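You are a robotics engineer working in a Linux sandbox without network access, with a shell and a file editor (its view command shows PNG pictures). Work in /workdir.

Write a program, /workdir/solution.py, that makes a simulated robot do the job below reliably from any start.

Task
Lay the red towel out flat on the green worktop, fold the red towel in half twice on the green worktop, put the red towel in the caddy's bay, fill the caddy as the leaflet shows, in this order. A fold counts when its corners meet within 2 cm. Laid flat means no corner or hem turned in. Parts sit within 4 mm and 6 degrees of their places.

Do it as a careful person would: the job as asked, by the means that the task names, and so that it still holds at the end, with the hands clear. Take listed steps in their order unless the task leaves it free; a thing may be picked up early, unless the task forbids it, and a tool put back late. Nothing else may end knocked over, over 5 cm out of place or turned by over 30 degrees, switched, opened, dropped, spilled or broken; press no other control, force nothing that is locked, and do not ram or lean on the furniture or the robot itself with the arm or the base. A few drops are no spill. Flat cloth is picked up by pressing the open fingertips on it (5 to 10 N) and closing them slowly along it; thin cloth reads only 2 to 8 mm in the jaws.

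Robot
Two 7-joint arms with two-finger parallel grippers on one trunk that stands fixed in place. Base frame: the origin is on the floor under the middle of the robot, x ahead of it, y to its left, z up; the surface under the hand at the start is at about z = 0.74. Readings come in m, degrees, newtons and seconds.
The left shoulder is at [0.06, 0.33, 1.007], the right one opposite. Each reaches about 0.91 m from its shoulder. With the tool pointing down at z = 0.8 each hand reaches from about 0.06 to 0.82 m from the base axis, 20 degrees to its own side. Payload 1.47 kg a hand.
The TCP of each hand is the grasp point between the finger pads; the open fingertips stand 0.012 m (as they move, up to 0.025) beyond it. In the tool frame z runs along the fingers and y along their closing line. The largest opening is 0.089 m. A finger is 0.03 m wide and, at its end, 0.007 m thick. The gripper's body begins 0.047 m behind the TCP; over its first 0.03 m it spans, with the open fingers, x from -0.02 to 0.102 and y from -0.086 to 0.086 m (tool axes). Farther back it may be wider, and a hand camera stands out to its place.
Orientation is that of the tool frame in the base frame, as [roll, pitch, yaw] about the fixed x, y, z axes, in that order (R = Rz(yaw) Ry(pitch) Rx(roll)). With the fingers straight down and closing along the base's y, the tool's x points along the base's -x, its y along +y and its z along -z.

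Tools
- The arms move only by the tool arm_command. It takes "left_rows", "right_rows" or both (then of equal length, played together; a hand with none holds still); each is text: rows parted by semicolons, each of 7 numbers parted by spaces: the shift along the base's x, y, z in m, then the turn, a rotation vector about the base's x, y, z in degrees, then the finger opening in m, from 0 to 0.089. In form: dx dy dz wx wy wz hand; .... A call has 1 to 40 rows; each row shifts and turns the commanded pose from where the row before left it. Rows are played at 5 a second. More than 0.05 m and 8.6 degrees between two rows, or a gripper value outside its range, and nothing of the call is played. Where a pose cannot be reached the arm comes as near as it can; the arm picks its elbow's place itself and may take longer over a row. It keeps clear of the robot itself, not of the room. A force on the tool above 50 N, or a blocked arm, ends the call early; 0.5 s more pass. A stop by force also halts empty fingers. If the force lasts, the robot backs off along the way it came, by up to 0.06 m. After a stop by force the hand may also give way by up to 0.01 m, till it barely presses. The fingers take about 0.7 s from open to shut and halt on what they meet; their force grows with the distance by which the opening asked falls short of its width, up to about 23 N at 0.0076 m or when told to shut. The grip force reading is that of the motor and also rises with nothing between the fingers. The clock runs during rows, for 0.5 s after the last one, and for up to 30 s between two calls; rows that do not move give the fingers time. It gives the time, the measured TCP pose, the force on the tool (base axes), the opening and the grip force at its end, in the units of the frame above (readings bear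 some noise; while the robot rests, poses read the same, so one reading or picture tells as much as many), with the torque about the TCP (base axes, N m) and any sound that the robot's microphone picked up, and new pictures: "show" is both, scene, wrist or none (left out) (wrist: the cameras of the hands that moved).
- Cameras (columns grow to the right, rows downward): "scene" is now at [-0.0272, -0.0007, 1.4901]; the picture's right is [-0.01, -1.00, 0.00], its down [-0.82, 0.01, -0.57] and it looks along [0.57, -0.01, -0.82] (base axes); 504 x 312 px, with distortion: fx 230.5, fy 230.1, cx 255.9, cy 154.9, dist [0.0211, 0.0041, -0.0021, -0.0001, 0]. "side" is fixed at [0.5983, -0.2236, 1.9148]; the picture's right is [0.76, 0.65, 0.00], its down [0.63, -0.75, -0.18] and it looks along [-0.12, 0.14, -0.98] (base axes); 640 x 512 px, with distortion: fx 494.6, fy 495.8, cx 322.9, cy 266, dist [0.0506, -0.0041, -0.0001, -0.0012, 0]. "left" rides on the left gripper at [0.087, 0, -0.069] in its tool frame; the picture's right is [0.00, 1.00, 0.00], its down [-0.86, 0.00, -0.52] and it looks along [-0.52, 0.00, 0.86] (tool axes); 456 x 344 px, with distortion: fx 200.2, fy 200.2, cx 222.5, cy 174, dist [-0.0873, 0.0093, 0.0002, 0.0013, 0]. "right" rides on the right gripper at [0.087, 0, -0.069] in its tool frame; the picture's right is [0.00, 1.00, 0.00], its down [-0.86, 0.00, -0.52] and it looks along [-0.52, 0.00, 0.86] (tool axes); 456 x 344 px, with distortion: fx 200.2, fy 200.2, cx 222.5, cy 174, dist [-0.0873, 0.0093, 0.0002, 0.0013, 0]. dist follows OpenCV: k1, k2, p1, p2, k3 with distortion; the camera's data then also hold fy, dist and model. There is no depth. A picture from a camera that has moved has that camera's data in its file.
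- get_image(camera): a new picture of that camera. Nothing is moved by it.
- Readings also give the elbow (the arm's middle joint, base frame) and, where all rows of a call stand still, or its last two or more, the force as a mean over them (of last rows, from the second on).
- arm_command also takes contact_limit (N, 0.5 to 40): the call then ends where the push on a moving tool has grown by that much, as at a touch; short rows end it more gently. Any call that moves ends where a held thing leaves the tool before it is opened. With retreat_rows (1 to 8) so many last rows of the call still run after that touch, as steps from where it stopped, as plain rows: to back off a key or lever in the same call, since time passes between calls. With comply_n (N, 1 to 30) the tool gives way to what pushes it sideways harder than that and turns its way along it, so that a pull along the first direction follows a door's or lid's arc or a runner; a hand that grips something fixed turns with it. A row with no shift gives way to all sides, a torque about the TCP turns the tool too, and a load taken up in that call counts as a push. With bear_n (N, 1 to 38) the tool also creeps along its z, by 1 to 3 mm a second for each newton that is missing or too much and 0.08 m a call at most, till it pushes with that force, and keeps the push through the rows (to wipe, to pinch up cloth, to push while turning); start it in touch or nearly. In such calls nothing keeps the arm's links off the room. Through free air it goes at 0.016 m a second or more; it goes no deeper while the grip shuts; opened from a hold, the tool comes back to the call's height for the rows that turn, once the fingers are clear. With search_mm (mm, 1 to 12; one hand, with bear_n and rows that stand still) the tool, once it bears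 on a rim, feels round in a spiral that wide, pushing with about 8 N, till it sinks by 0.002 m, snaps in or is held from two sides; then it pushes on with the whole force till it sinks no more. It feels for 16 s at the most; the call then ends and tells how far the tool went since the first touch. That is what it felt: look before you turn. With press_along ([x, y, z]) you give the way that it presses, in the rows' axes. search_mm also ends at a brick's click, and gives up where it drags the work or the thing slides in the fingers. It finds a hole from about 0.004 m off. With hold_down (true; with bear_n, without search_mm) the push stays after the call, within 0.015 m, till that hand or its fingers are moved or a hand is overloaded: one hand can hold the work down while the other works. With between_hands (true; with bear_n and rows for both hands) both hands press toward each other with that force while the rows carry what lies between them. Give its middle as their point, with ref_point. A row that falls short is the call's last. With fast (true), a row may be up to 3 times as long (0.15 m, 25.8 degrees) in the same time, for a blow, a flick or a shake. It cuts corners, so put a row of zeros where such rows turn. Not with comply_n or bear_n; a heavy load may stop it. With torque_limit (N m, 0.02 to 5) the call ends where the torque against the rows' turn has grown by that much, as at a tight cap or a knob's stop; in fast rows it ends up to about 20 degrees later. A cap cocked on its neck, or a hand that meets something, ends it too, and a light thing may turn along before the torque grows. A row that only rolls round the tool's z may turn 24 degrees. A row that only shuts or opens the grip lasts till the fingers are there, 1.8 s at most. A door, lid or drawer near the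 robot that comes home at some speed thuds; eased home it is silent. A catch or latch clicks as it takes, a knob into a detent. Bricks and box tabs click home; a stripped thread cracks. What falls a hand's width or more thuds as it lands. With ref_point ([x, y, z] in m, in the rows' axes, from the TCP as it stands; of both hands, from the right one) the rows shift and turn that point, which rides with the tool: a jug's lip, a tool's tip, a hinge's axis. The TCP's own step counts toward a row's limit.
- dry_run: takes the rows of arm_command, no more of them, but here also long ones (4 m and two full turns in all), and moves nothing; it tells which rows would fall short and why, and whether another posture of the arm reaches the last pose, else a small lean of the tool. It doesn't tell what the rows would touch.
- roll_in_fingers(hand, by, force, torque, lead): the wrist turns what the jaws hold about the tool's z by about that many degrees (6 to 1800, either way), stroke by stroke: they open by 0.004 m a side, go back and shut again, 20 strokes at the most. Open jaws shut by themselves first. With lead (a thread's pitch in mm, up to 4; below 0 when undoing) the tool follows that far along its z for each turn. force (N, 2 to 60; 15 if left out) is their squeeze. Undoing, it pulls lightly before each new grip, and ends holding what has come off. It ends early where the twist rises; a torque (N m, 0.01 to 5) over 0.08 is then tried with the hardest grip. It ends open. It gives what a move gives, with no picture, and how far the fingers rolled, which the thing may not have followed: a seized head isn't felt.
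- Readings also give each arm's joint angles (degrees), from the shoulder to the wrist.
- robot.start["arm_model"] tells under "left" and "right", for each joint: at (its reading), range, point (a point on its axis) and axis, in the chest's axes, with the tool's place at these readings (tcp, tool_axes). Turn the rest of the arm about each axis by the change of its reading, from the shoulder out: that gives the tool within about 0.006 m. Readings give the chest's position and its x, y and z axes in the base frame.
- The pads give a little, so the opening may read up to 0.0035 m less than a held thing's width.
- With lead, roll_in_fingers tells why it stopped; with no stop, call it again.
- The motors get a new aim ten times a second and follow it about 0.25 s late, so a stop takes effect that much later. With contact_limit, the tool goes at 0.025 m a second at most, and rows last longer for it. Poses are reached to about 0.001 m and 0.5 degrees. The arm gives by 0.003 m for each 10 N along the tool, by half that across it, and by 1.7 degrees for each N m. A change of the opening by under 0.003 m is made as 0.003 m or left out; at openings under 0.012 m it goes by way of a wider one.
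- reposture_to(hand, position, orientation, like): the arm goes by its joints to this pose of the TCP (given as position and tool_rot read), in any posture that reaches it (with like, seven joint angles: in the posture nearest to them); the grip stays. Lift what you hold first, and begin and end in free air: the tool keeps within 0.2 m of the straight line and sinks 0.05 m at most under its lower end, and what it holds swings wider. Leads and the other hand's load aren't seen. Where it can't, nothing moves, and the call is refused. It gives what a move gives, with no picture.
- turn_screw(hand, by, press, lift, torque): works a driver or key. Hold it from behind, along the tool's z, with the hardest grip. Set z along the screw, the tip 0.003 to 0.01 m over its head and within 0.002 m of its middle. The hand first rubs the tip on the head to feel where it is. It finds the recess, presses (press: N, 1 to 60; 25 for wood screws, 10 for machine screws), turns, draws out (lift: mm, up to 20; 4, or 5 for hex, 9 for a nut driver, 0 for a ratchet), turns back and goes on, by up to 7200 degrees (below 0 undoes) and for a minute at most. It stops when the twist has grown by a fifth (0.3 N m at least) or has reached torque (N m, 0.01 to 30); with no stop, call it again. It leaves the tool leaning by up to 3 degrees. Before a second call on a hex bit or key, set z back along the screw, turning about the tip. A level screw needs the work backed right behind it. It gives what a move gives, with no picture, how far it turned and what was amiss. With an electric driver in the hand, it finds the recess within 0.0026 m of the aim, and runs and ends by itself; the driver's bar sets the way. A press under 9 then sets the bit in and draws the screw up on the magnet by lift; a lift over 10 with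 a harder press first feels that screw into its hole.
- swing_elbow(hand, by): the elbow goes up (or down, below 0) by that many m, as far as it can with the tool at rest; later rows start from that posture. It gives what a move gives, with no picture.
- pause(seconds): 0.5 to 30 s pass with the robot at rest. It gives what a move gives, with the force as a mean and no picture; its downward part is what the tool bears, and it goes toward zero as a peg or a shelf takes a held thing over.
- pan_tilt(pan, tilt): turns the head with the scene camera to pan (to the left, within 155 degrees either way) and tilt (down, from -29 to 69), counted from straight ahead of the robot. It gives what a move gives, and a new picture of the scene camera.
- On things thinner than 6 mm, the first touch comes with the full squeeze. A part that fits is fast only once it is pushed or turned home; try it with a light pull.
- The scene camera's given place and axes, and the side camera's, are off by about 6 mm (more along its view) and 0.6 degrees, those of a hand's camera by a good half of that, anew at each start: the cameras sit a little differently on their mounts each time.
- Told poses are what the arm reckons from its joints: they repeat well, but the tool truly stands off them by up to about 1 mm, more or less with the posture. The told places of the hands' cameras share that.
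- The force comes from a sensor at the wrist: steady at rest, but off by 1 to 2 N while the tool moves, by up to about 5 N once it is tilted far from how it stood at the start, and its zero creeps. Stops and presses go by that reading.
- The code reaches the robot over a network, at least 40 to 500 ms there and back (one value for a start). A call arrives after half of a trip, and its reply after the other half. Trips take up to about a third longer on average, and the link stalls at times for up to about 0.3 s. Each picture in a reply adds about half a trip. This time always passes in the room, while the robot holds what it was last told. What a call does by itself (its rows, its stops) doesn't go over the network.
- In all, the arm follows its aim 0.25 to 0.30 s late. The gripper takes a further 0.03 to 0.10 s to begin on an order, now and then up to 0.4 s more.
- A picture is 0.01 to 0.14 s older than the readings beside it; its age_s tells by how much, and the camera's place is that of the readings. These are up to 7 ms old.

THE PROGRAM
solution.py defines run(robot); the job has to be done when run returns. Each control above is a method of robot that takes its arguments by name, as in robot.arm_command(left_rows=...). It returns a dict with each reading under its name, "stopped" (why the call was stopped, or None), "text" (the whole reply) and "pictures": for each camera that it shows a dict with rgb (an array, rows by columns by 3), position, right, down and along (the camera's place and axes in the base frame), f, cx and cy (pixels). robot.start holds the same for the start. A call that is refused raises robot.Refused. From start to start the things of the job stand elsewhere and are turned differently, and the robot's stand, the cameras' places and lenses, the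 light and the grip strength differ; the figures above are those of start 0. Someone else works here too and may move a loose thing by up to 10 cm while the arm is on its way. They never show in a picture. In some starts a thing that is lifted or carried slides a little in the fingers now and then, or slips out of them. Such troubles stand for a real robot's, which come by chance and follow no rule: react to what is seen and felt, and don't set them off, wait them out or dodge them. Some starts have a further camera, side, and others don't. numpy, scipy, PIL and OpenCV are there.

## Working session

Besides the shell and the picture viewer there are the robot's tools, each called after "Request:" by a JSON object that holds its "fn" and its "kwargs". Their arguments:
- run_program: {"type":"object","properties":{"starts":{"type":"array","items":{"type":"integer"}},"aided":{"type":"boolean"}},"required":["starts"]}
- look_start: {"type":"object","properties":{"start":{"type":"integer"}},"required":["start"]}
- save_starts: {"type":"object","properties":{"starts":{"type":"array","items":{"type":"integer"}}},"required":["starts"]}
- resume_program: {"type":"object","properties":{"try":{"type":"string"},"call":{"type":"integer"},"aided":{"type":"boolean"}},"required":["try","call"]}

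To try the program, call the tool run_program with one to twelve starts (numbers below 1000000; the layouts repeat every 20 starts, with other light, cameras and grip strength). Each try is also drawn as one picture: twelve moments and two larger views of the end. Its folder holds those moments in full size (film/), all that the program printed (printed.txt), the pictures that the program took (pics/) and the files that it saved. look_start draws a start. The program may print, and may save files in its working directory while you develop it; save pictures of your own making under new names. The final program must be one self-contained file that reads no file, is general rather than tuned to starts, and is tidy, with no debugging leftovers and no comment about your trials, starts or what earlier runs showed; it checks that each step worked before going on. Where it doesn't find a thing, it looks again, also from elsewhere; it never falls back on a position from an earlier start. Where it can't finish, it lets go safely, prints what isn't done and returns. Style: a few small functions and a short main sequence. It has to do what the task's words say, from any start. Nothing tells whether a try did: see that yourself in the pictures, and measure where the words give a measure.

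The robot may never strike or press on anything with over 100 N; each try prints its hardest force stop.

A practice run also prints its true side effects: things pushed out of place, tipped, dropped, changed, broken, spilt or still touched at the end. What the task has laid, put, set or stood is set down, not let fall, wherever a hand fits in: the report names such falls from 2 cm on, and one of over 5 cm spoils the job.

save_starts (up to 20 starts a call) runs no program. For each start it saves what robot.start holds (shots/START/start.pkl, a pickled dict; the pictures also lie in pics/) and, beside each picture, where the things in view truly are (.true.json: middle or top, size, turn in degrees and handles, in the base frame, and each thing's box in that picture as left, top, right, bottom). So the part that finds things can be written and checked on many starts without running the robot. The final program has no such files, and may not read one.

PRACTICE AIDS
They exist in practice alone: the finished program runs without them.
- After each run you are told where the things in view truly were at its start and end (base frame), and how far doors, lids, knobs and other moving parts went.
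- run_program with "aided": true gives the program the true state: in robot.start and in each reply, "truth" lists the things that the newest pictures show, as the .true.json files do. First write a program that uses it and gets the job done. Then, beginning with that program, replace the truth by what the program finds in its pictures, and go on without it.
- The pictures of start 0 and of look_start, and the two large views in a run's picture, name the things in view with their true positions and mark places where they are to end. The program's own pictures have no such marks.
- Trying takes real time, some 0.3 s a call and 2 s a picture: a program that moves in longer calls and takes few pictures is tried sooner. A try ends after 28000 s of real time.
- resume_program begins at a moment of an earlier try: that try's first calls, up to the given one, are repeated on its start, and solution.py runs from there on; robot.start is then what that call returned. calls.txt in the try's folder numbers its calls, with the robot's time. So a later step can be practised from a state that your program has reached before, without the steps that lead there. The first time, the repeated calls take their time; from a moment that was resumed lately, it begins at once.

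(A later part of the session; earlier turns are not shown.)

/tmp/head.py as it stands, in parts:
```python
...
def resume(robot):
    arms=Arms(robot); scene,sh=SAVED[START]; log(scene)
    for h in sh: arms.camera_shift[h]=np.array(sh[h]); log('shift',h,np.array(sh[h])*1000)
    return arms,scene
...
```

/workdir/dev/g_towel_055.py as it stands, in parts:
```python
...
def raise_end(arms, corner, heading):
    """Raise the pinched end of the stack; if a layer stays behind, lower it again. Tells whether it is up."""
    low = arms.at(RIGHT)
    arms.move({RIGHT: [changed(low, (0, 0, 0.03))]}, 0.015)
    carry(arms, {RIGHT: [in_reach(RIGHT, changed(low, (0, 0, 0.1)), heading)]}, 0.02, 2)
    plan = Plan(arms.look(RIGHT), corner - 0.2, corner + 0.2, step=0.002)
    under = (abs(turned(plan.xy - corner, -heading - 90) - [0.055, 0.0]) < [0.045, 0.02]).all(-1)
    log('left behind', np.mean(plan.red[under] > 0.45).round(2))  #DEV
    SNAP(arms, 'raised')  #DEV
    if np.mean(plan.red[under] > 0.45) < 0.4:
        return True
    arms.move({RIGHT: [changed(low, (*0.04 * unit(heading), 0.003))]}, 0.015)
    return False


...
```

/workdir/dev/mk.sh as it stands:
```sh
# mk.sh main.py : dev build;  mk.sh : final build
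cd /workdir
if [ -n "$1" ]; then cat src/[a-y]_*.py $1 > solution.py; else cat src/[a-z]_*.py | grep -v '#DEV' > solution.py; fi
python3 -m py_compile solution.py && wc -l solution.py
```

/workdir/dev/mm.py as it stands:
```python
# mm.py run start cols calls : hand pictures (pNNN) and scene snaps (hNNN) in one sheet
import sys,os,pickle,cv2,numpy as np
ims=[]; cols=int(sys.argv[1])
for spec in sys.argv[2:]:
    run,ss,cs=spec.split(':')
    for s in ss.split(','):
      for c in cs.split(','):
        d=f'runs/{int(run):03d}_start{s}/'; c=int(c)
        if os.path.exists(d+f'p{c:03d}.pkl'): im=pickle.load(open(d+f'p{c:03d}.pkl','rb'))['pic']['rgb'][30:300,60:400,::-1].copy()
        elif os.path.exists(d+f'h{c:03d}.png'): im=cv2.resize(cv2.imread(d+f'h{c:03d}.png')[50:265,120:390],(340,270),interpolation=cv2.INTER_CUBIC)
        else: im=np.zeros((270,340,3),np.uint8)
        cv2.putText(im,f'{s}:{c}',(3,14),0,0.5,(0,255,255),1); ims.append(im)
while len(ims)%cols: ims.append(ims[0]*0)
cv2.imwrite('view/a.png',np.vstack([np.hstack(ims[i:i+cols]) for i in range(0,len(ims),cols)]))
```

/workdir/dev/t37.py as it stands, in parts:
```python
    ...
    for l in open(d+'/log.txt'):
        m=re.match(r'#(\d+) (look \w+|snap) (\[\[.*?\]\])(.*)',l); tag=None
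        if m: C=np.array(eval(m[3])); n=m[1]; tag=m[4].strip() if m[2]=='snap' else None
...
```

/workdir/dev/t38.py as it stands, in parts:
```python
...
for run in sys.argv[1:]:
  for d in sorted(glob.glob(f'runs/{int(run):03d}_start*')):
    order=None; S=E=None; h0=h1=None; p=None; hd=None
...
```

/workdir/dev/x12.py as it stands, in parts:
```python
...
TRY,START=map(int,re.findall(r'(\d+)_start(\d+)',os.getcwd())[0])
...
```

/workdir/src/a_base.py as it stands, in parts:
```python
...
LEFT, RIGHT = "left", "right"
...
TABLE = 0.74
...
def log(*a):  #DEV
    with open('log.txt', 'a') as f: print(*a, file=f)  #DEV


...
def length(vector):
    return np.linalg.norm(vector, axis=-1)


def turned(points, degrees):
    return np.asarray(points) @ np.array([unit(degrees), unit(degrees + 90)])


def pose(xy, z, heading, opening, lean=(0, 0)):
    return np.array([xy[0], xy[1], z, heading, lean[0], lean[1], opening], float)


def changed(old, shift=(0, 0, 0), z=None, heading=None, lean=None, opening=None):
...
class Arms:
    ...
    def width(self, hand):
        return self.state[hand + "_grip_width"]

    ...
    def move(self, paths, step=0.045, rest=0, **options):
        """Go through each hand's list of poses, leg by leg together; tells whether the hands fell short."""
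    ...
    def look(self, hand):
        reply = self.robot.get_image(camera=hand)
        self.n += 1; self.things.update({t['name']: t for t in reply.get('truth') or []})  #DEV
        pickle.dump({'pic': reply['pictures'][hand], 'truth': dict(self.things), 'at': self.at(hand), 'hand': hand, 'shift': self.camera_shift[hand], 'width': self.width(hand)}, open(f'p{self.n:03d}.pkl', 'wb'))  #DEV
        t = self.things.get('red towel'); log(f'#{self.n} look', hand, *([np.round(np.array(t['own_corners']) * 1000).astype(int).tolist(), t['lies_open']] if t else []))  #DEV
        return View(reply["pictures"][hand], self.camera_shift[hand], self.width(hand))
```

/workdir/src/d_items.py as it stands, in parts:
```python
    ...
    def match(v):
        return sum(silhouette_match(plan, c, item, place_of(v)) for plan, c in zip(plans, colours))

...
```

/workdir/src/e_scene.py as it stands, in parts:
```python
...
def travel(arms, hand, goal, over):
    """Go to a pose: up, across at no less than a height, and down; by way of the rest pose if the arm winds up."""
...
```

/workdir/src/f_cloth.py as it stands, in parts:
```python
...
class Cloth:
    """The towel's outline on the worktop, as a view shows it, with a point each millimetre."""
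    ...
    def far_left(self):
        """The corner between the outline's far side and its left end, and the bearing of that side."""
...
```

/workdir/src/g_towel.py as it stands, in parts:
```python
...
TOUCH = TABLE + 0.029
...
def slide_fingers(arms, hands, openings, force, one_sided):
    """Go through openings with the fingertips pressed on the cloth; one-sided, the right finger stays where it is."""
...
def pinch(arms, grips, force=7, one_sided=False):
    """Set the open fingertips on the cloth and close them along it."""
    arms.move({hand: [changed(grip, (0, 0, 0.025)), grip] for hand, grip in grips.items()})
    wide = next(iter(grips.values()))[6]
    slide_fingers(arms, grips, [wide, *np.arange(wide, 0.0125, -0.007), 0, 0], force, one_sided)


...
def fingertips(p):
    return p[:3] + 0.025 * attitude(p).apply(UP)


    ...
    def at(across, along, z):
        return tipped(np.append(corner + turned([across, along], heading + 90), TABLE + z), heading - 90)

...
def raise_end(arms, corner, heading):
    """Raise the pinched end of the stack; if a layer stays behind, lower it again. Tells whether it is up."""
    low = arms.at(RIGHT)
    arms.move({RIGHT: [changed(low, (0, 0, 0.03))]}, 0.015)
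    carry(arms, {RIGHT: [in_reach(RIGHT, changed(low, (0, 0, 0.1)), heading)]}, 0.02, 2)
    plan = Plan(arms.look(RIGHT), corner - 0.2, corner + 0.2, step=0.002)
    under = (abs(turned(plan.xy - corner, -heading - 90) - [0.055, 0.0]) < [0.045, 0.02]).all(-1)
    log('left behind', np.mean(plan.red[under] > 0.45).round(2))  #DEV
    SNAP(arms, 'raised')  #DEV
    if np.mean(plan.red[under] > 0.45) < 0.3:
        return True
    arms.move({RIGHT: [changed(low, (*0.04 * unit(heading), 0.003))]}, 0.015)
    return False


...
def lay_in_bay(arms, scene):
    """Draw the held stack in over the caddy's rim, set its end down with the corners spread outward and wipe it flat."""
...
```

```bash
cd /workdir; cat dev/mkr.sh; cat dev/r3.py; cat dev/t11.py; diff dev/g_towel_054.py dev/g_towel_055.py; grep -n "" runs/056_start147/calls.txt | sed -n 96,104p | cut -c1-150
```

```text
# mkr.sh run main.py : build with the scenes of an earlier run, for resume_program
python3 - "$1" > /tmp/head.py <<'P'
import sys,glob,re
print('SAVED={')
for d in sorted(glob.glob(f'runs/{int(sys.argv[1]):03d}_start*')):
    t=open(d+'/log.txt').read(); m=re.search(r'Scene\(.*?places=\[\]\)',t,re.S)
    if not m: continue
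    sh={h:[float(x)/1000 for x in v.split()] for h,v in re.findall(r'shift (\w+) \[(.*?)\]',t)}
    print(d.split('start')[1],':(',' '.join(m[0].replace('array','np.array').split()),',',sh,'),')
print('''}
import re
TRY,START=map(int,re.findall(r'(\\d+)_start(\\d+)',os.getcwd())[0])
def resume(robot):
    arms=Arms(robot); scene,sh=SAVED[START]; log(scene)
    for h in sh: arms.camera_shift[h]=np.array(sh[h]); log('shift',h,np.array(sh[h])*1000)
    return arms,scene
def HANG(arms):
    r=arms.robot.get_image(camera='scene'); arms.n+=1
    cv2.imwrite(f'h{arms.n:03d}.png',r['pictures']['scene']['rgb'][...,::-1])''')
P
cat /tmp/head.py "$2" > /tmp/main.py; sh dev/mk.sh /tmp/main.py
def corners(arms): return np.array(arms.things['red towel']['own_corners'])
def SNAP(arms,tag=''):
    r=arms.robot.get_image(camera='scene'); arms.n+=1
    cv2.imwrite(f'h{arms.n:03d}.png',r['pictures']['scene']['rgb'][...,::-1])
    for t in r.get('truth') or []:
        if t['name']=='red towel': arms.things['red towel']=t; log(f'#{arms.n} snap',np.round(np.array(t['own_corners'])*1000).astype(int).tolist(),tag)
def side_look(arms,xy,z):
    travel(arms,RIGHT,tipped((xy[0],xy[1]-0.1,z),90,OPEN,(0,45)),0.87); arms.look(RIGHT)
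def run(robot):
    arms,scene=resume(robot); f=scene.room.front
    try:
        SNAP(arms); c=corners(arms)[2,:2]
        a=c+[0.065,0.06]; b=np.array([f+0.005,a[1]])
        drag(arms,{LEFT:stroke(arms,scene,LEFT,[a,b],[0,0])}); SNAP(arms,'over')
        park(arms,LEFT)
        side_look(arms,(f-0.03,c[1]-0.02),0.76)
        stand_aside(arms,scene)
        drag(arms,{LEFT:stroke(arms,scene,LEFT,[b+[0.03,0],b+[0.17,0]],[0,0])}); SNAP(arms,'back')
        cl=survey_towel(arms,scene); cl=bring_in(arms,scene,cl)
        if cl.is_flat(): return
        c=corners(arms)[2,:2]; a=c+[0.05,0.05]
        grip=pose(a,TOUCH+0.002,turnable(LEFT,a,-25),0.05)
        travel(arms,LEFT,changed(grip,z=0.83),0.86); pinch(arms,{LEFT:grip},{LEFT:np.zeros(2)})
        carry(arms,{LEFT:[changed(grip,z=0.89,opening=0)]},0.02,2)
        side_look(arms,(c[0],c[1]),0.79); SNAP(arms,'lifted'); stand_aside(arms,scene)
        carry(arms,{LEFT:[changed(grip,(-0.05,-0.02),z=0.85,opening=0),changed(grip,(0.0,0),z=0.8,opening=0),changed(grip,(0.06,0.025),z=0.775,opening=0)]},0.015,2)
        smooth_out(arms,{LEFT:np.zeros(2)},0.06)
        survey_towel(arms,scene).is_flat()
    except Failed as e: print(e); log('FAILED',e)
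exec(open('dev/load.py').read())
import re
S20=(0,1,2,4,6,7,8,10,16,17,18,19)
def scene_of(run,s):
    t=open(f'runs/{run:03d}_start{s}/log.txt').read()
    m=re.search(r'Scene\(.*?places=\[\]\)',t,re.S)[0]
    return eval(m.replace('array','np.array'))
if __name__=='__main__':
  for run,S in ((20,S20),(19,S19)):
    for s in S:
        if run==19 and s in S20: continue
        try: sc=scene_of(run,s)
        except Exception as e: print(s,e); continue
        r=sc.room; print(s,np.array(r),sc.caddy,'free',round(free_from(sc),3),'cad left',on_caddy(sc.caddy,box(*CADDY_HALF))[:,1].max().round(3),'width',round(r.left-free_from(sc),3),'cad x-front',round(sc.caddy[0]-r.front,3))
40c40
<     SNAP(arms, 'opened')  #DEV
---
>     SNAP(arms, 'opened'); [arms.look(h) for h in hands]  #DEV
169,173c169,173
<     """Pull a little at the flat towel's blunt corners till its ends are square to its sides; gives its new outline."""
<     for end in (1, -1, 1):
<         skew = cloth.skew()
<         log('skew', round(skew * 1000, 1))  #DEV
<         if abs(skew) < 0.006:
---
>     """Pull a little at the flat towel's corners till it has just the slight skew that folding takes out; gives its new outline."""
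>     for end in (1, -1, 1, -1):
>         skew = cloth.skew() - 0.004
>         log('skew', round(skew * 1000 + 4, 1))  #DEV
>         if abs(skew) < 0.0045:
237c237
<     for aside in (0, 0.003, -0.003):
---
>     for aside, thickest in ((0, 0.0042), (0.003, 0.0042), (-0.003, 0.009)):
240c240
<         grips = {hand: grip for hand, grip in grips.items() if not 0.0013 < arms.width(hand) < 0.008}
---
>         grips = {hand: grip for hand, grip in grips.items() if not 0.0013 < arms.width(hand) < thickest}
252,253c252,253
<     hang_at, half = work_corner(scene) + [0.21, TOWEL_LENGTH / 2], TOWEL_WIDTH / 2
<     path = (0, half + 0.006), (0.015, half - 0.015), (half + 0.02, 0.021), (half + 0.055, 0.003)
---
>     hang_at, half = work_corner(scene) + [0.235, TOWEL_LENGTH / 2], TOWEL_WIDTH / 2
>     path = (0, half + 0.006), (0.005, half - 0.023), (0.1, half - 0.055), (half + 0.045, 0.021), (half + 0.08, 0.003)
284,288c284,286
<     arms.look(RIGHT)  #DEV
<     arms.move({RIGHT: [jaws(0.008, DEEP, 0.016, OPEN)]}, 0.02)
<     arms.look(RIGHT)  #DEV
<     arms.move({RIGHT: [jaws(0.008, DEEP, 0.008, 0.055), jaws(0.008, DEEP, 0, 0.03), jaws(0.008, DEEP, 0, 0.013)]}, rest=2)
<     arms.move({RIGHT: [jaws(0.025, DEPTH, 0, 0.013), jaws(0.025, DEPTH, 0, 0)]}, 0.012, 2)
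---
>     arms.move({RIGHT: [jaws(0.008, 0.022, 0.016, OPEN)]}, 0.02)
>     arms.move({RIGHT: [jaws(0.008, 0.022, 0.008, 0.055), jaws(0.008, 0.022, 0, 0.03), jaws(0.008, 0.022, 0, 0.013)]}, rest=2)
>     arms.move({RIGHT: [jaws(0.025, 0.003, 0, 0.013), jaws(0.025, 0.003, 0, 0)]}, 0.012, 2)
314c312
<     hold, half = np.array([0.052, 0.053]), TOWEL_LENGTH / 2 - 0.005
---
>     hold, half = np.array([0.051, 0.058]), TOWEL_LENGTH / 2 - 0.005
322c320
<         if (abs(beyond + [0.007, 0.005]) < 0.014).all():
---
>         if (abs(beyond + [0.006, 0.004]) < [0.014, 0.017]).all():
324c322
<         hold += (beyond + [0.007, 0.005]) * [1, 0.6]
---
>         hold += (beyond + [0.006, 0.004]) * [1, 0.6]
327c325,329
<     arms.move({RIGHT: [changed(here, 0.045 * way, z=here[2] + up, opening=0.02) for up in (0, 0.07)]}, 0.012)
---
>     arms.move({RIGHT: [changed(here, 0.045 * way, z=here[2] + up, opening=0.02) for up in (0, 0.03)]}, 0.012)
>     SNAP(arms, 'released')  #DEV
>     arms.move({RIGHT: [at(0.018, 0.05, 0.045), at(0.018, 0.05, 0.015), at(0.012, 0.012, 0.012)]}, 0.015)
>     arms.play({RIGHT: [[0] * 7] * 4}, bear_n=3)
>     arms.move({RIGHT: [at(0.012, 0.012, 0.08)]}, 0.025)
372c374
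<         grip = pose(corner + turned([inset + OPEN / 2, 0.02], heading + 90), TOUCH + 0.005, heading, OPEN)
---
>         grip = pose(corner + turned([inset + WIDE / 2, 0.024], heading + 90), TOUCH + 0.005, heading, WIDE)
393c395
<     path = (-0.09, 0.012, 0.18, 30), (0, 0.02, 0.09, 25, 10), (0.06, 0.06, 0.045, 20, 25), (0.09, 0.042, 0.014, 15, 25), (0.09, 0.04, 0.013, 15)
---
>     path = (-0.09, 0.012, 0.18, 30), (0, 0.02, 0.09, 25, 10), (0.06, 0.06, 0.045, 20, 25), (0.085, 0.042, 0.014, LEAN, 25), (0.085, 0.04, 0.013, LEAN)
396c398,399
<     smooth_out(arms, [RIGHT], 0.088, 5, one_sided=True)
---
>     arms.look(RIGHT)  #DEV
>     smooth_out(arms, [RIGHT], 0.088, WIPE, one_sided=True)
417c420
<     if inside.sum() < 4000 or (~inside).sum() > 100:
---
>     if inside.sum() < 3000 or (~inside).sum() > 100:
96:96 242.2 s arm_command
97:97 246.2 s arm_command
98:98 246.5 s get_image
99:99 250.4 s arm_command
100:100 250.8 s get_image
101:101 255.6 s arm_command
102:102 256.0 s get_image
103:103 257.5 s arm_command
104:104 261.0 s arm_command
```

```bash
cd /workdir; python3 dev/mm.py 4 56:147:100,102,108,114 56:143:103,105,110,117 56:149:188,190,195,202; grep -n "look\|snap" runs/056_start147/log.txt | tail -12 | cut -c1-140
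```

```text
113:#95 look right [[419, 175, 742], [414, 171, 741], [420, 169, 744], [414, 172, 744]] 0.26
116:#98 look right [[419, 175, 742], [414, 171, 741], [420, 168, 744], [414, 172, 744]] 0.26
119:#100 look right [[419, 175, 742], [414, 171, 741], [420, 168, 744], [414, 172, 744]] 0.26
122:#102 look right [[419, 175, 742], [414, 171, 741], [420, 168, 744], [414, 172, 744]] 0.26
130:#108 look right [[404, 186, 828], [408, 165, 812], [415, 181, 834], [410, 182, 833]] 0.14
132:#109 snap [[404, 186, 828], [408, 165, 812], [415, 181, 834], [410, 182, 833]] raised
134:#111 snap [[269, -224, 990], [248, -226, 973], [263, -230, 993], [263, -226, 993]] hanging
136:#113 snap [[454, -262, 754], [434, -258, 750], [449, -264, 757], [449, -261, 757]] in bay
137:#114 look right [[454, -262, 754], [434, -258, 750], [449, -263, 757], [449, -261, 757]] 0.2
139:#116 snap [[454, -266, 753], [435, -254, 747], [443, -272, 754], [451, -264, 755]] opened
140:#117 look right [[454, -266, 752], [435, -254, 747], [443, -272, 754], [451, -264, 755]] 0.23
143:#120 look right [[461, -265, 747], [441, -254, 747], [451, -271, 751], [459, -263, 749]] 0.24
```

View /workdir/view/a.png

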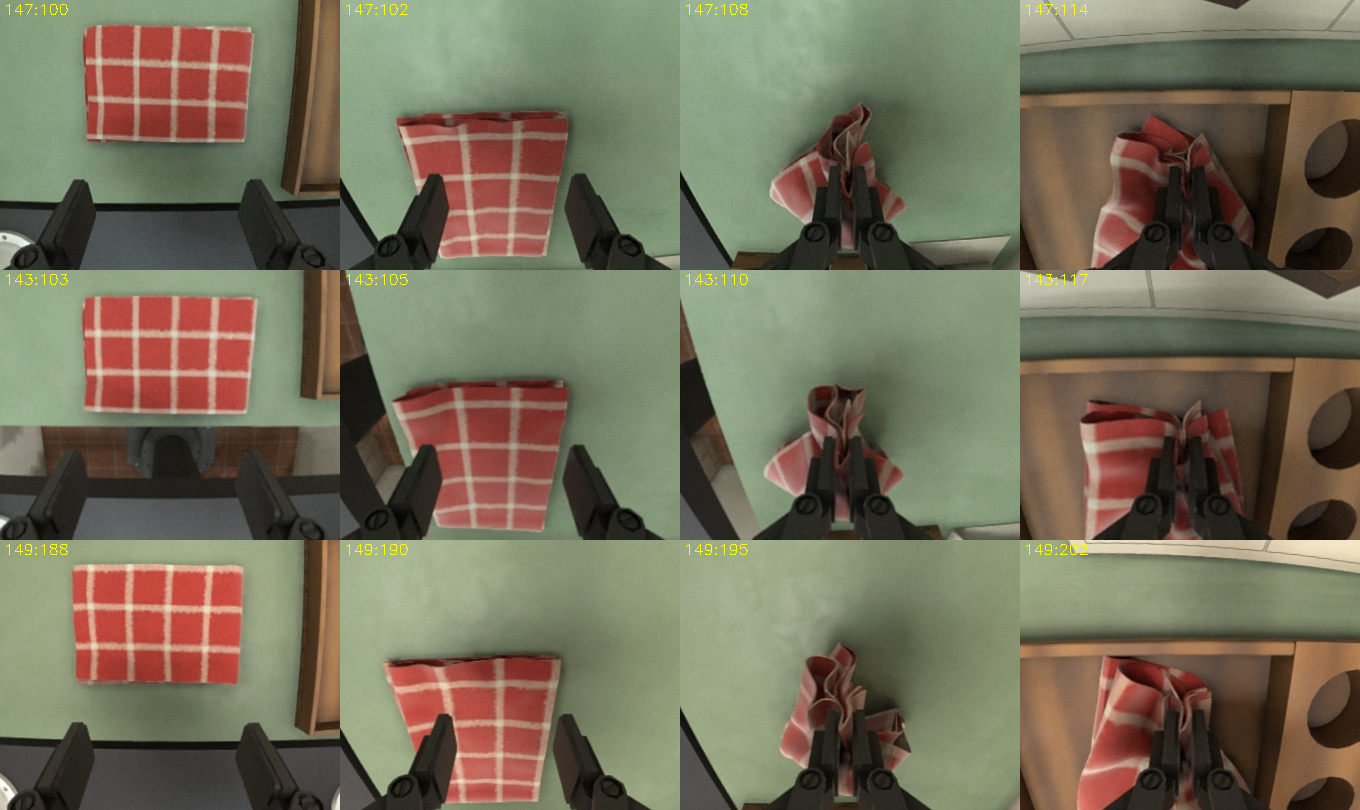

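```bash
cd /workdir; cp src/g_towel.py dev/g_towel_056.py; cp dev/g_towel_055.py src/g_towel.py; sed -i 's/> 0.45) < 0.4:/> 0.45) < 0.3:/' src/g_towel.py
cat > dev/r4.py <<'E'
import itertools
def T(arms,tag):
    r=arms.robot.get_image(camera='right'); arms.n+=1
    pickle.dump({'pic': r['pictures']['right']}, open(f'p{arms.n:03d}.pkl', 'wb'))
    t=[t for t in r['truth'] if t['name']=='red towel']
    if not t: r=arms.robot.get_image(camera='scene'); t=[t for t in r['truth'] if t['name']=='red towel']
    C=np.array(t[0]['own_corners']); p=arms.at(RIGHT)
    if not hasattr(arms,'order'): arms.order=ORDERS[START]
    c=C[arms.order]-fingertips(p); c[:,:2]=turned(c[:,:2],90-p[3]); c*=1000
    f=lambda v:','.join(str(int(round(x))) for x in v)
    log(f'T #{arms.n} {tag:8} w{arms.width(RIGHT)*1000:4.1f} z{(fingertips(p)[2]-TABLE)*1000:4.0f}','  '.join(f'{f(x):12}' for x in c),'MAX',round(1000*max(length(a-b) for a,b in itertools.combinations(C,2))))
def SNAP(arms,tag=''): T(arms,tag)
ORDERS={147:[1,0,3,2]}
WIDE,WIPE,LEAN=0.089,5,15
def run(robot):
    arms,scene=resume(robot)
    try:
        stack=Cloth(arms.look(RIGHT),scene); corner,heading=stack.far_left()
        grip=pose(corner+turned([0.018+WIDE/2,0.02],heading+90),TOUCH+0.005,heading,WIDE)
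        travel(arms,RIGHT,changed(grip,z=0.83),0.86)
        arms.move({RIGHT:[changed(grip,(0,0,0.025)),grip]}); T(arms,'down')
        F=18
        slide_fingers(arms,[RIGHT],[WIDE]*3,F,True); T(arms,'pressed')
        for a,b in ((WIDE,0.06),(0.06,0.033),(0.033,0.019),(0.019,0.013)):
            slide_fingers(arms,[RIGHT],list(np.linspace(a,b,int(round((a-b)/0.007))+1)),F,True); T(arms,f'to {b}')
        slide_fingers(arms,[RIGHT],[0.013,0,0],F,True); T(arms,'shut')
        low=arms.at(RIGHT)
        for up in (0.01,0.03,0.1):
            arms.move({RIGHT:[changed(low,(0,0,up))]},0.015); T(arms,f'up {up}')
        scene=scene._replace(caddy=np.array([0.339,-0.243,269.0]))
        lay_in_bay(arms,scene); T(arms,'end')
    except Failed as e: log('FAILED',e)
E
sh dev/mkr.sh 56 dev/r4.py; grep -n "aim" -B3 runs/056_start147/log.txt | cut -c1-150
```

```text
1552 solution.py
69-drift [-2.38  -1.176] 0.95
70-#58 look right [[608, 476, 741], [320, 475, 741], [310, 48, 741], [603, 44, 741]] 0.98
71-drift [-0.626 -2.196] 0.97
72:aim [[462.2, 461.4], [454.9, 57.0]]
```

Request:
{"fn": "resume_program", "kwargs": {"try": "056_start147", "call": 100, "aided": true}}

```text
start 147: the program ran to its end; ended at 301 s after 33 calls; force stops 0; side effects: none; picture: runs/057_start147/film.png
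truly, at the start (base frame, m): red towel middle [0.484, 0.405, 0.76], its own corners [[0.425, 0.471, 0.741], [0.392, 0.336, 0.752], [0.519, 0.285, 0.741], [0.594, 0.481, 0.741]], 29% lying open; green worktop top [0.46, 0.05, 0.74], turned 90.0 degrees; caddy's bay top [0.34, -0.209, 0.746], turned -91.0 degrees; barbecue caddy middle [0.339, -0.243, 0.757], turned -91.0 degrees; ketchup bottle middle [0.371, -0.457, 0.818], turned 166.0 degrees; mustard bottle middle [0.236, -0.434, 0.818], turned 91.0 degrees; salt pot middle [0.444, -0.472, 0.781], turned 55.0 degrees; pepper pot middle [0.329, -0.525, 0.781], turned 179.0 degrees; leaflet middle [0.608, -0.285, 0.873], turned -89.0 degrees
truly, at the end (base frame, m): red towel middle [0.337, -0.233, 0.754], its own corners [[0.445, -0.275, 0.747], [0.431, -0.289, 0.747], [0.443, -0.267, 0.752], [0.445, -0.262, 0.749]], 23% lying open; green worktop top [0.46, 0.05, 0.74], turned 90.0 degrees; caddy's bay top [0.34, -0.209, 0.746], turned -91.0 degrees; barbecue caddy middle [0.339, -0.243, 0.757], turned -91.0 degrees; ketchup bottle middle [0.371, -0.457, 0.818], turned 166.0 degrees; mustard bottle middle [0.236, -0.434, 0.818], turned 91.0 degrees; salt pot middle [0.444, -0.472, 0.781], turned 55.0 degrees; pepper pot middle [0.329, -0.525, 0.781], turned 179.0 degrees; leaflet middle [0.608, -0.285, 0.873], turned -89.0 degrees
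```

```bash
cd /workdir; grep "^T\|FAIL" runs/057_start147/log.txt; grep "^#.* t=" runs/057_start147/log.txt | cut -c1-110; C=$(grep "^T" runs/057_start147/log.txt | sed 's/T #\([0-9]*\).*/\1/' | head -12 | tr '\n' ',' | sed 's/,$//'); python3 dev/mm.py 4 57:147:$C
```

```text
T #4 down     w88.8 z   8 53,17,-7      58,21,-6      53,18,-4      59,14,-4     MAX 7
T #7 pressed  w88.8 z  -7 52,17,8       57,20,9       52,18,10      58,14,10     MAX 7
T #9 to 0.06  w62.4 z  -5 22,17,5       25,21,6       22,18,7       28,14,7      MAX 7
T #11 to 0.033 w40.8 z  -3 16,17,4       21,20,5       12,18,5       18,15,6      MAX 9
T #13 to 0.019 w19.7 z   4 17,16,-3      21,21,-2      13,18,-1      18,14,0      MAX 8
T #15 to 0.013 w12.5 z   5 18,17,-4      23,20,-3      14,19,-2      19,15,-2     MAX 9
T #17 shut     w 7.2 z   5 17,17,-4      22,20,-3      13,19,-2      18,15,-1     MAX 9
T #19 up 0.01  w 7.2 z   5 19,17,-4      23,20,-3      14,18,-2      18,14,-1     MAX 9
T #21 up 0.03  w 7.2 z  31 6,12,-30      14,18,-25     10,18,-12     12,15,-12    MAX 19
T #23 up 0.1   w 7.2 z 105 14,10,-29     14,18,-25     11,18,-12     13,15,-12    MAX 19
T #25 hanging  w 7.2 z 263 13,11,-29     15,17,-23     12,17,-10     13,14,-10    MAX 20
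T #27 in bay   w 6.7 z  20 39,7,-13      23,20,-13     12,18,-6      15,14,-4     MAX 29
T #30 opened   w88.3 z  16 84,7,-9       69,21,-9      56,21,-7      61,19,-4     MAX 30
T #33 end      w88.3 z  76 84,7,-69      70,21,-69     57,21,-67     62,19,-64    MAX 30
#2 t=256.1 (5.3) R [0.361 0.156 0.83 ] [89  0  0] F[-0.2, -0.2, 0.6] w0.0888 j[ 22  36  42 101 -29  54 -12] 
#3 t=257.4 (1.3) R [0.36  0.156 0.773] [88  0  0] F[-0.1, -0.3, 0.2] w0.0888 j[ 26  41  38 102 -33  48  -9] 
#5 t=259.5 swing right [0.189 0.126 0.192] [0.151 0.15  0.208] None
#6 t=261.0 (1.5) R [0.361 0.157 0.758] [88  0  0] F[0.0, -1.4, 3.9] w0.0888 j[ 40  38  20 103 -18  42 -18] 
#8 t=263.4 (2.4) R [0.377 0.162 0.76 ] [88  1  0] F[0.1, 0.9, 15.1] w0.0624 j[ 40  39  20 100 -18  43 -19] 
#10 t=266.8 (3.4) R [0.389 0.163 0.762] [88  0  1] F[-5.5, -4.0, 26.9] w0.0408 j[ 39  40  20  98 -18  44 -21] 
#12 t=268.8 (2.0) R [0.395 0.164 0.769] [88  0  1] F[-4.9, -2.7, 24.8] w0.0197 j[ 39  40  20  97 -18  45 -22] 
#14 t=271.2 (2.4) R [0.398 0.164 0.77 ] [88  0  1] F[-4.9, -0.4, 20.2] w0.0125 j[ 39  40  20  96 -18  46 -22] 
#16 t=273.3 (2.1) R [0.404 0.164 0.77 ] [88  1  0] F[-5.0, -0.4, 18.7] w0.0072 j[ 39  41  20  95 -18  46 -22] 
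#18 t=275.0 (1.7) R [0.405 0.16  0.77 ] [88  0  0] F[-0.6, 0.8, 4.5] w0.0072 j[ 38  41  20  96 -18  46 -23] 
#20 t=276.9 (1.9) R [0.403 0.161 0.796] [88  0  0] F[-0.1, -0.4, 0.3] w0.0072 j[ 38  38  20  95 -17  50 -23] 
#22 t=279.4 (2.5) R [0.404 0.163 0.87 ] [88  0  0] F[-0.3, -0.2, -0.3] w0.0072 j[ 37  32  23  92 -14  58 -25] 
#24 t=285.0 (5.6) R [ 0.237 -0.219  1.028] [-1  3  0] F[-0.1, -0.2, -0.2] w0.0072 j[  8 -62  15 150  12  88  1
#26 t=292.9 (7.9) R [ 0.417 -0.249  0.784] [-1 15 -1] F[-0.2, -0.5, 0.7] w0.0067 j[ 15  -1  -6 161 -29   6  38
#29 t=297.7 (4.8) R [ 0.419 -0.205  0.78 ] [-1 15  0] F[-0.1, -0.4, 0.2] w0.0883 j[ 19   2  -3 157 -33   8  50
#32 t=300.3 (2.6) R [ 0.419 -0.205  0.84 ] [-1 15  0] F[0.0, -0.3, 0.3] w0.0883 j[ 22 -11  -2 158 -16  20  36]
```

View /workdir/view/a.png

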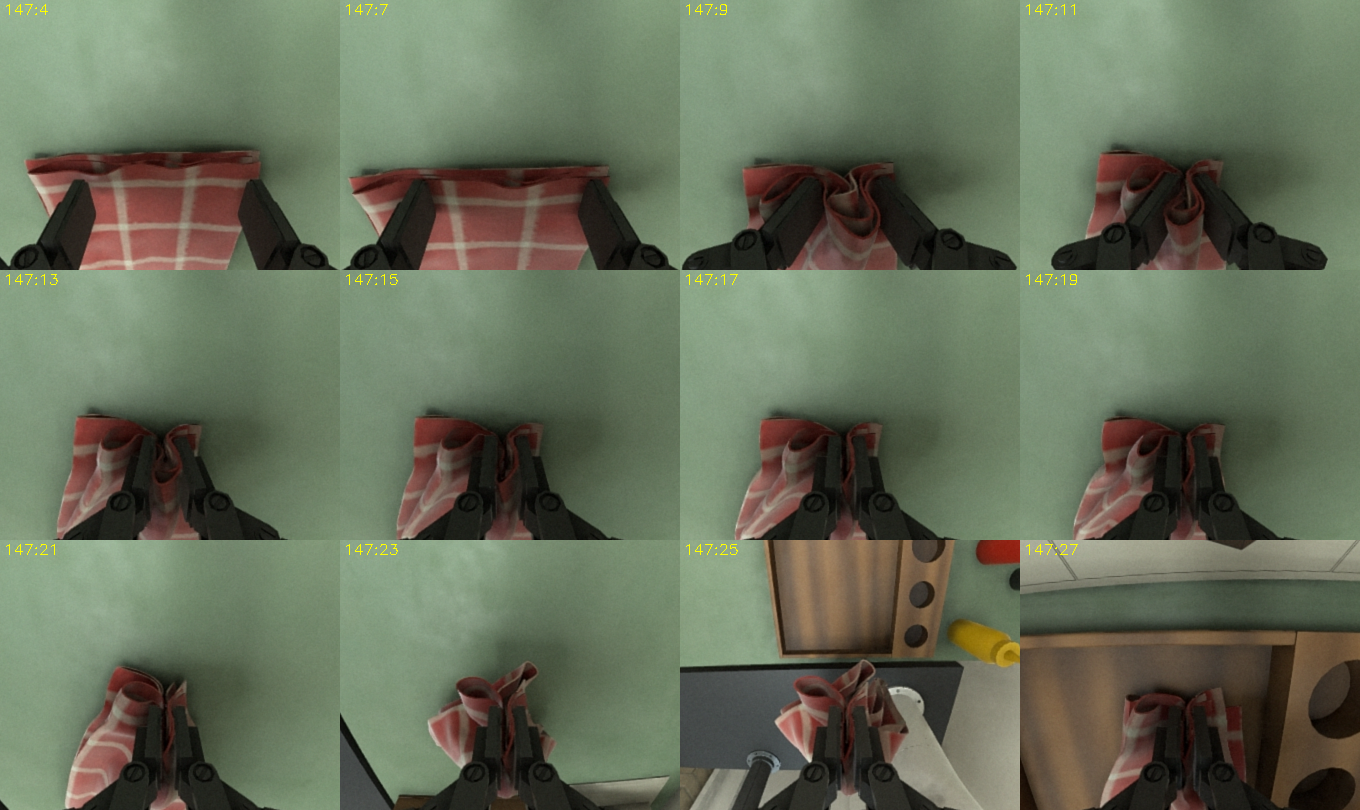

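```bash
cd /workdir
python3 - <<'E'
s=open('dev/r4.py').read()
head=s[:s.index('WIDE,WIPE')]
open('dev/r4h.py','w').write(head)
E
cat > dev/r4m.py <<'E'
WIDE,WIPE,LEAN=0.089,5,15
def run(robot):
    arms,scene=resume(robot)
    try:
        stack=Cloth(arms.look(RIGHT),scene); corner,heading=stack.far_left()
        grip=pose(corner+turned([0.018+WIDE/2,0.02],heading+90),TOUCH-0.007,heading,WIDE)
        travel(arms,RIGHT,changed(grip,z=0.83),0.86)
        arms.move({RIGHT:[changed(grip,(0,0,0.025)),grip]})
        slide_fingers(arms,[RIGHT],[WIDE]*4+list(np.linspace(WIDE,0.013,28))+[0,0],8,True); T(arms,'shut')
        low=arms.at(RIGHT)
        arms.move({RIGHT:[changed(low,(0,0,0.03))]},0.015); arms.move({RIGHT:[changed(low,(0,0,0.1))]},0.02); T(arms,'up')
        scene=scene._replace(caddy=np.array([0.339,-0.243,269.0]))
        lay_in_bay(arms,scene)
    except Failed as e: log('FAILED',e)
E
cat > dev/go4.sh <<'E'
cd /workdir; cat dev/r4h.py dev/r4m.py > dev/r4.py; sh dev/mkr.sh 56 dev/r4.py
E
cat > dev/see4.sh <<'E'
cd /workdir; D=$(ls -d runs/* | tail -1); R=$(basename $D | cut -c1-3); S=${D##*start}; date; grep "^T\|FAIL" $D/log.txt; C=$(grep "^T" $D/log.txt | sed 's/T #\([0-9]*\).*/\1/' | head -12 | tr '\n' ',' | sed 's/,$//'); python3 dev/mm.py 4 $((10#$R)):$S:$C
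E
sh dev/go4.sh
```

```text
1547 solution.py
```

Request:
{"fn": "resume_program", "kwargs": {"try": "056_start147", "call": 100, "aided": true}}

```text
start 147: the program ran to its end; ended at 292 s after 18 calls; force stops 0; side effects: none; picture: runs/058_start147/film.png
truly, at the start (base frame, m): red towel middle [0.484, 0.405, 0.76], its own corners [[0.425, 0.471, 0.741], [0.392, 0.336, 0.752], [0.519, 0.285, 0.741], [0.594, 0.481, 0.741]], 29% lying open; green worktop top [0.46, 0.05, 0.74], turned 90.0 degrees; caddy's bay top [0.34, -0.209, 0.746], turned -91.0 degrees; barbecue caddy middle [0.339, -0.243, 0.757], turned -91.0 degrees; ketchup bottle middle [0.371, -0.457, 0.818], turned 166.0 degrees; mustard bottle middle [0.236, -0.434, 0.818], turned 91.0 degrees; salt pot middle [0.444, -0.472, 0.781], turned 55.0 degrees; pepper pot middle [0.329, -0.525, 0.781], turned 179.0 degrees; leaflet middle [0.608, -0.285, 0.873], turned -89.0 degrees
truly, at the end (base frame, m): red towel middle [0.343, -0.232, 0.755], its own corners [[0.457, -0.259, 0.747], [0.441, -0.283, 0.747], [0.446, -0.263, 0.75], [0.449, -0.26, 0.749]], 23% lying open; green worktop top [0.46, 0.05, 0.74], turned 90.0 degrees; caddy's bay top [0.34, -0.209, 0.746], turned -91.0 degrees; barbecue caddy middle [0.339, -0.243, 0.757], turned -91.0 degrees; ketchup bottle middle [0.371, -0.457, 0.818], turned 166.0 degrees; mustard bottle middle [0.236, -0.434, 0.818], turned 91.0 degrees; salt pot middle [0.444, -0.472, 0.781], turned 55.0 degrees; pepper pot middle [0.329, -0.525, 0.781], turned 179.0 degrees; leaflet middle [0.608, -0.285, 0.873], turned -89.0 degrees
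```

```bash
bash /workdir/dev/see4.sh
```

```text
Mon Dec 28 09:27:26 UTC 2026
T #6 shut     w 7.7 z   5 11,20,-4      15,25,-3      14,22,-1      18,17,-1     MAX 9
T #9 up       w 7.2 z 105 6,23,-21      0,27,-17      10,21,-12     14,17,-11    MAX 19
T #11 hanging  w 7.2 z 263 6,24,-20      -2,27,-15     9,21,-12      15,16,-8     MAX 22
T #13 in bay   w 7.2 z  20 32,16,-13     8,31,-8       8,22,-7       14,17,-4     MAX 29
T #16 opened   w88.3 z  17 77,17,-10     53,33,-10     55,25,-8      58,21,-7     MAX 28
```

```bash
cd /workdir; cat > dev/t39.py <<'E'
# t39.py runs : corners relative to the outer finger before the stow pinch and to the fingertips when raised
import sys,re,glob,numpy as np,itertools
f=lambda v:','.join(str(int(round(x))) for x in v)
mx=lambda C,k=3:max(np.linalg.norm((a-b)[:k]) for a,b in itertools.combinations(C,2))
def rel(C,p,h):
    a=np.radians(90-h); R=np.array([[np.cos(a),-np.sin(a),0],[np.sin(a),np.cos(a),0],[0,0,1]])
    return (C-p)@R.T
rows=[]
for run in sys.argv[1:]:
  for d in sorted(glob.glob(f'runs/{int(run):03d}_start*')):
    order=None; S=None; hist=[]; pre=None; up=None; bay=None; end=None
    for l in open(d+'/log.txt'):
        m=re.match(r'#(\d+) (look \w+|snap) (\[\[.*?\]\])(.*)',l)
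        if m: C=np.array(eval(m[3]),float)
        m=re.match(r'#\d+ t=.*? R \[(.*?)\] \[(.*?)\] F\[.*?\] w([\d.]+)',l)
        if m: hist.append((np.array(m[1].split(),float)*1000,np.array(m[2].split(),float),float(m[3])*1000))
        if l.startswith('aim'):
            left=np.argsort(-C[:,1]); L=sorted(left[:2],key=lambda i:C[i,0]); R=sorted(left[2:],key=lambda i:C[i,0]); order=[L[0],L[1],R[1],R[0]]
        if l.startswith('stack') and S is None and order: S=C[order]
        if l.startswith('pinched') and ',' not in l and pre is None and S is not None:
            w=eval(l[8:])[0]*1e4; p,a,o=hist[-2]; pre=rel(S,p,a[0]); pre[:,0]-=o/2; wide=o; sh=rel(hist[-1][0],p,a[0])[0]-o/2
        if l.startswith('left behind') and up is None:
            p,a,o=hist[-1]; up=rel(C[order],p-[0,0,25],a[0]); lean=a[1:]
        if 'in bay' in l and bay is None: bay=mx(C)
        if l.startswith('stowed') and end is None: end=mx(C)
    if up is None: continue
    rows.append((pre[:2,0].mean(),f"{d[5:].replace('_start',' '):8} W{wide:.0f} p{w:3.0f} x {f(pre[:,0]):12} y {f(pre[:,1]):12}| up x {f(up[:,0]):14} y {f(up[:,1]):13} z {f(up[:,2]):19}| {mx(S):3.0f} {mx(up):3.0f} {bay or 0:3.0f} {end or 0:3.0f}"))
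for r in sorted(rows): print(r[1])
E
python3 dev/t39.py 52 53 54 55 56
```

```text
054 116  W89 p 79 x -19,15,10,17 y -2,16,17,10 | up x 0,23,19,21     y -3,11,15,12   z -23,-33,-20,-19    |  39  29  34  38
056 152  W76 p 74 x -1,3,12,17   y 29,28,21,19 | up x 6,6,9,13       y 21,23,21,20   z -13,-11,-11,-9     |  21   8   7  15
056 144  W74 p104 x 6,-4,9,18    y 18,26,20,12 | up x 5,2,10,14      y 17,23,17,12   z -17,-4,-15,-13     |  25  19  20  25
052 94   W89 p 72 x 0,7,7,12     y 18,23,-20,-16| up x 11,19,35,36    y 8,14,-4,-1    z -25,-23,-21,-21    |  43  28  71  71
055 133  W76 p 72 x 1,5,5,19     y 26,28,27,6  | up x 7,10,11,14     y 20,26,25,8    z -15,-12,-9,-11     |  27  19  21  20
053 108  W89 p 84 x 0,7,7,14     y 11,10,20,9  | up x 6,8,9,13       y 8,8,19,10     z -17,-15,-14,-13    |  15  12  10  13
056 153  W74 p 73 x 1,6,13,20    y 25,26,19,12 | up x 7,7,12,13      y 19,23,17,10   z -17,-16,-13,-13    |  22  15  18  23
055 134  W89 p 77 x 2,9,5,13     y 21,25,23,18 | up x 9,5,6,9        y 15,28,24,23   z -25,-16,-12,-13    |  12  16  21  22
054 126  W89 p112 x 6,7,3,17     y 19,20,23,6  | up x 7,7,10,18      y 14,19,21,12   z -30,-23,-13,-9     |  22  24  20  13
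054 117  W89 p 88 x 0,15,2,10    y 15,12,19,10 | up x 10,12,11,13    y 15,17,21,14   z -28,-28,-12,-11    |  17  17  16  13
056 154  W61 p104 x 5,10,11,18   y 21,25,21,13 | up x 6,9,11,13      y 20,26,21,13   z -17,-14,-14,-13    |  16  14  16  35
054 127  W89 p125 x 3,13,6,12    y 17,18,15,9  | up x 5,8,11,14      y 16,23,17,11   z -19,-28,-13,-11    |  12  22  21  17
056 146  W62 p115 x 6,10,11,22   y 25,26,26,17 | up x 38,39,40,9     y 18,20,20,24   z -104,-102,-101,-24 |  19  85  43  52
056 149  W62 p 76 x 5,11,11,16   y 22,21,22,19 | up x 5,9,10,13      y 22,21,21,20   z -18,-15,-14,-12    |  12  10   7  10
056 150  W62 p120 x 8,10,-10,14  y 13,12,12,20 | up x 32,37,9,6      y 11,10,11,18   z -104,-103,-92,-31  |  26  79 309 305
054 121  W89 p 64 x 5,13,-25,15  y 7,-1,13,7   | up x 2,4,4,11       y 13,11,26,15   z -12,-10,19,-10     |  43  34  36  31
056 148  W76 p 77 x 6,12,12,18   y 23,24,24,15 | up x 7,11,12,14     y 22,22,22,14   z -17,-15,-14,-12    |  15  12  15  18
054 128  W89 p108 x 7,13,6,14    y 13,11,21,2  | up x 12,12,6,13     y 7,10,18,5     z -25,-23,-12,-14    |  23  18  19  21
055 130  W89 p 88 x 8,12,8,18    y 19,20,20,10 | up x 66,5,8,12      y 18,13,19,12   z -103,-27,-12,-10   |  14 108  97 100
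056 156  W62 p115 x 9,12,8,17    y 23,25,23,16 | up x 72,23,34,10    y 39,51,45,23   z -104,-103,-94,-17  |  12 108   0   0
055 138  W89 p 76 x 7,15,9,14    y 23,24,25,15 | up x 24,24,22,18    y 17,20,19,15   z -38,-34,-19,-6     |  18  33  31  21
055 131  W75 p 80 x 9,14,5,7     y 19,21,21,17 | up x 6,16,11,12     y 14,21,21,17   z -27,-21,-12,-9     |   9  19  19  19
054 118  W89 p124 x 12,11,9,11   y 18,17,14,11 | up x 17,11,12,13    y 18,22,17,13   z -32,-13,-12,-11    |  26  22  26  29
055 136  W89 p107 x 10,14,2,10   y 21,23,25,18 | up x 9,14,10,12     y 21,24,23,18   z -26,-24,-11,-13    |  13  15  17  16
056 147  W74 p 72 x 10,15,10,16  y 21,25,22,18 | up x 5,0,7,12       y 8,29,25,24    z -33,-17,-12,-11    |   7  28  21  23
055 142  W76 p108 x 12,14,9,15   y 22,23,23,18 | up x 13,17,11,14    y 18,22,22,18   z -25,-20,-13,-13    |   8  13  16  13
055 137  W76 p112 x 7,18,10,14   y 21,22,20,16 | up x 6,8,8,11       y 18,24,21,18   z -25,-27,-14,-14    |  11  15  19  18
055 135  W76 p134 x 10,15,8,14   y 20,24,22,14 | up x 12,10,7,18     y 18,25,21,14   z -26,-24,-15,-7     |  11  22  22  16
054 123  W89 p 73 x 11,14,6,16   y 14,15,20,6  | up x 11,18,12,13    y 14,13,19,8    z -26,-25,-12,-13    |  19  16  16  12
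055 132  W88 p115 x 14,12,6,4    y 7,10,-1,30  | up x 13,13,10,10    y 6,10,-8,25    z -28,-26,-14,-13    |  31  33  33  35
054 119  W89 p 79 x 10,16,9,16   y 19,16,20,11 | up x 14,13,10,17    y 18,20,21,15   z -25,-22,-12,-9     |  16  16  18  14
056 143  W76 p 87 x 15,12,11,18  y 19,25,23,20 | up x 11,4,7,14      y 26,30,27,24   z -33,-16,-12,-11    |   8  22  21  30
056 145  W62 p132 x 11,16,17,17  y 12,13,14,21 | up x 65,12,18,22    y 23,18,18,25   z -104,-27,-24,-21   |  12  94  91  93
054 125  W89 p112 x 12,16,0,4    y 8,7,20,17   | up x 12,12,7,11     y 5,8,18,15     z -39,-28,-14,-12    |  21  29 303 298
055 141  W89 p108 x 12,18,9,13   y 15,14,20,23 | up x 12,14,10,12    y 13,17,20,24   z -25,-23,-11,-11    |  11  18  21  24
055 129  W74 p103 x 16,19,6,16   y 13,14,26,16 | up x 9,11,9,11      y 13,15,23,15   z -27,-25,-12,-13    |  17  18  19  19
054 122  W88 p118 x 17,18,3,8    y 6,9,18,10   | up x 23,17,10,12    y 0,7,14,8      z -38,-26,-12,-13    |  20  32  37  39
054 124  W88 p119 x 18,17,10,11  y 3,8,16,12   | up x 14,17,10,13    y 5,10,19,14    z -31,-27,-14,-12    |  16  22  19  25
```

```bash
cd /workdir
cat > dev/r4m.py <<'E'
WIDE,WIPE,LEAN,INSET=0.076,5,15,0.008
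def run(robot):
    arms,scene=resume(robot)
    try:
        stack=Cloth(arms.look(RIGHT),scene); corner,heading=stack.far_left()
        grip=pose(corner+turned([INSET+WIDE/2,0.024],heading+90),TOUCH+0.002,heading,WIDE)
        travel(arms,RIGHT,changed(grip,z=0.83),0.86); T(arms,'over')
        pinch(arms,{RIGHT:grip},18,True); T(arms,'shut')
        low=arms.at(RIGHT)
        arms.move({RIGHT:[changed(low,(0,0,0.03))]},0.015); arms.move({RIGHT:[changed(low,(0,0,0.1))]},0.02); T(arms,'up')
        scene=scene._replace(caddy=np.array([0.339,-0.243,269.0]))
        lay_in_bay(arms,scene)
    except Failed as e: log('FAILED',e)
E
sh dev/go4.sh
```

```text
1546 solution.py
```

Request:
{"fn": "resume_program", "kwargs": {"try": "056_start147", "call": 100, "aided": true}}

```text
start 147: the program ran to its end; ended at 290 s after 20 calls; force stops 0; side effects: none; picture: runs/059_start147/film.png
truly, at the start (base frame, m): red towel middle [0.484, 0.405, 0.76], its own corners [[0.425, 0.471, 0.741], [0.392, 0.336, 0.752], [0.519, 0.285, 0.741], [0.594, 0.481, 0.741]], 29% lying open; green worktop top [0.46, 0.05, 0.74], turned 90.0 degrees; caddy's bay top [0.34, -0.209, 0.746], turned -91.0 degrees; barbecue caddy middle [0.339, -0.243, 0.757], turned -91.0 degrees; ketchup bottle middle [0.371, -0.457, 0.818], turned 166.0 degrees; mustard bottle middle [0.236, -0.434, 0.818], turned 91.0 degrees; salt pot middle [0.444, -0.472, 0.781], turned 55.0 degrees; pepper pot middle [0.329, -0.525, 0.781], turned 179.0 degrees; leaflet middle [0.608, -0.285, 0.873], turned -89.0 degrees
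truly, at the end (base frame, m): red towel middle [0.347, -0.223, 0.753], its own corners [[0.454, -0.245, 0.751], [0.447, -0.25, 0.748], [0.448, -0.253, 0.747], [0.449, -0.247, 0.754]], 24% lying open; green worktop top [0.46, 0.05, 0.74], turned 90.0 degrees; caddy's bay top [0.34, -0.209, 0.746], turned -91.0 degrees; barbecue caddy middle [0.339, -0.243, 0.757], turned -91.0 degrees; ketchup bottle middle [0.371, -0.457, 0.818], turned 166.0 degrees; mustard bottle middle [0.236, -0.434, 0.818], turned 91.0 degrees; salt pot middle [0.444, -0.472, 0.781], turned 55.0 degrees; pepper pot middle [0.329, -0.525, 0.781], turned 179.0 degrees; leaflet middle [0.608, -0.285, 0.873], turned -89.0 degrees
```

```bash
bash /workdir/dev/see4.sh
```

```text
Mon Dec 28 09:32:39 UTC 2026
T #3 over     w76.1 z  64 37,21,-63     42,25,-62     37,22,-60     43,18,-60    MAX 7
T #7 shut     w 7.7 z   4 0,16,-4       1,21,-2       2,17,1        2,18,-3      MAX 5
T #10 up       w 7.7 z 104 -1,16,-6      1,22,-2       2,18,1        3,19,-3      MAX 8
T #12 hanging  w 7.2 z 263 -1,17,-6      1,20,-1       2,16,1        2,17,-2      MAX 8
T #15 in bay   w 7.2 z  19 -1,18,-4      0,20,2        2,16,4        3,17,1       MAX 9
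T #18 opened   w88.3 z   5 38,17,4       34,24,8       36,19,11      40,16,3      MAX 11
```

```bash
cd /workdir; sed -i 's/0.076,5,15,0.008/0.076,5,15,0.013/' dev/r4m.py; sh dev/go4.sh
```

```text
1546 solution.py
```

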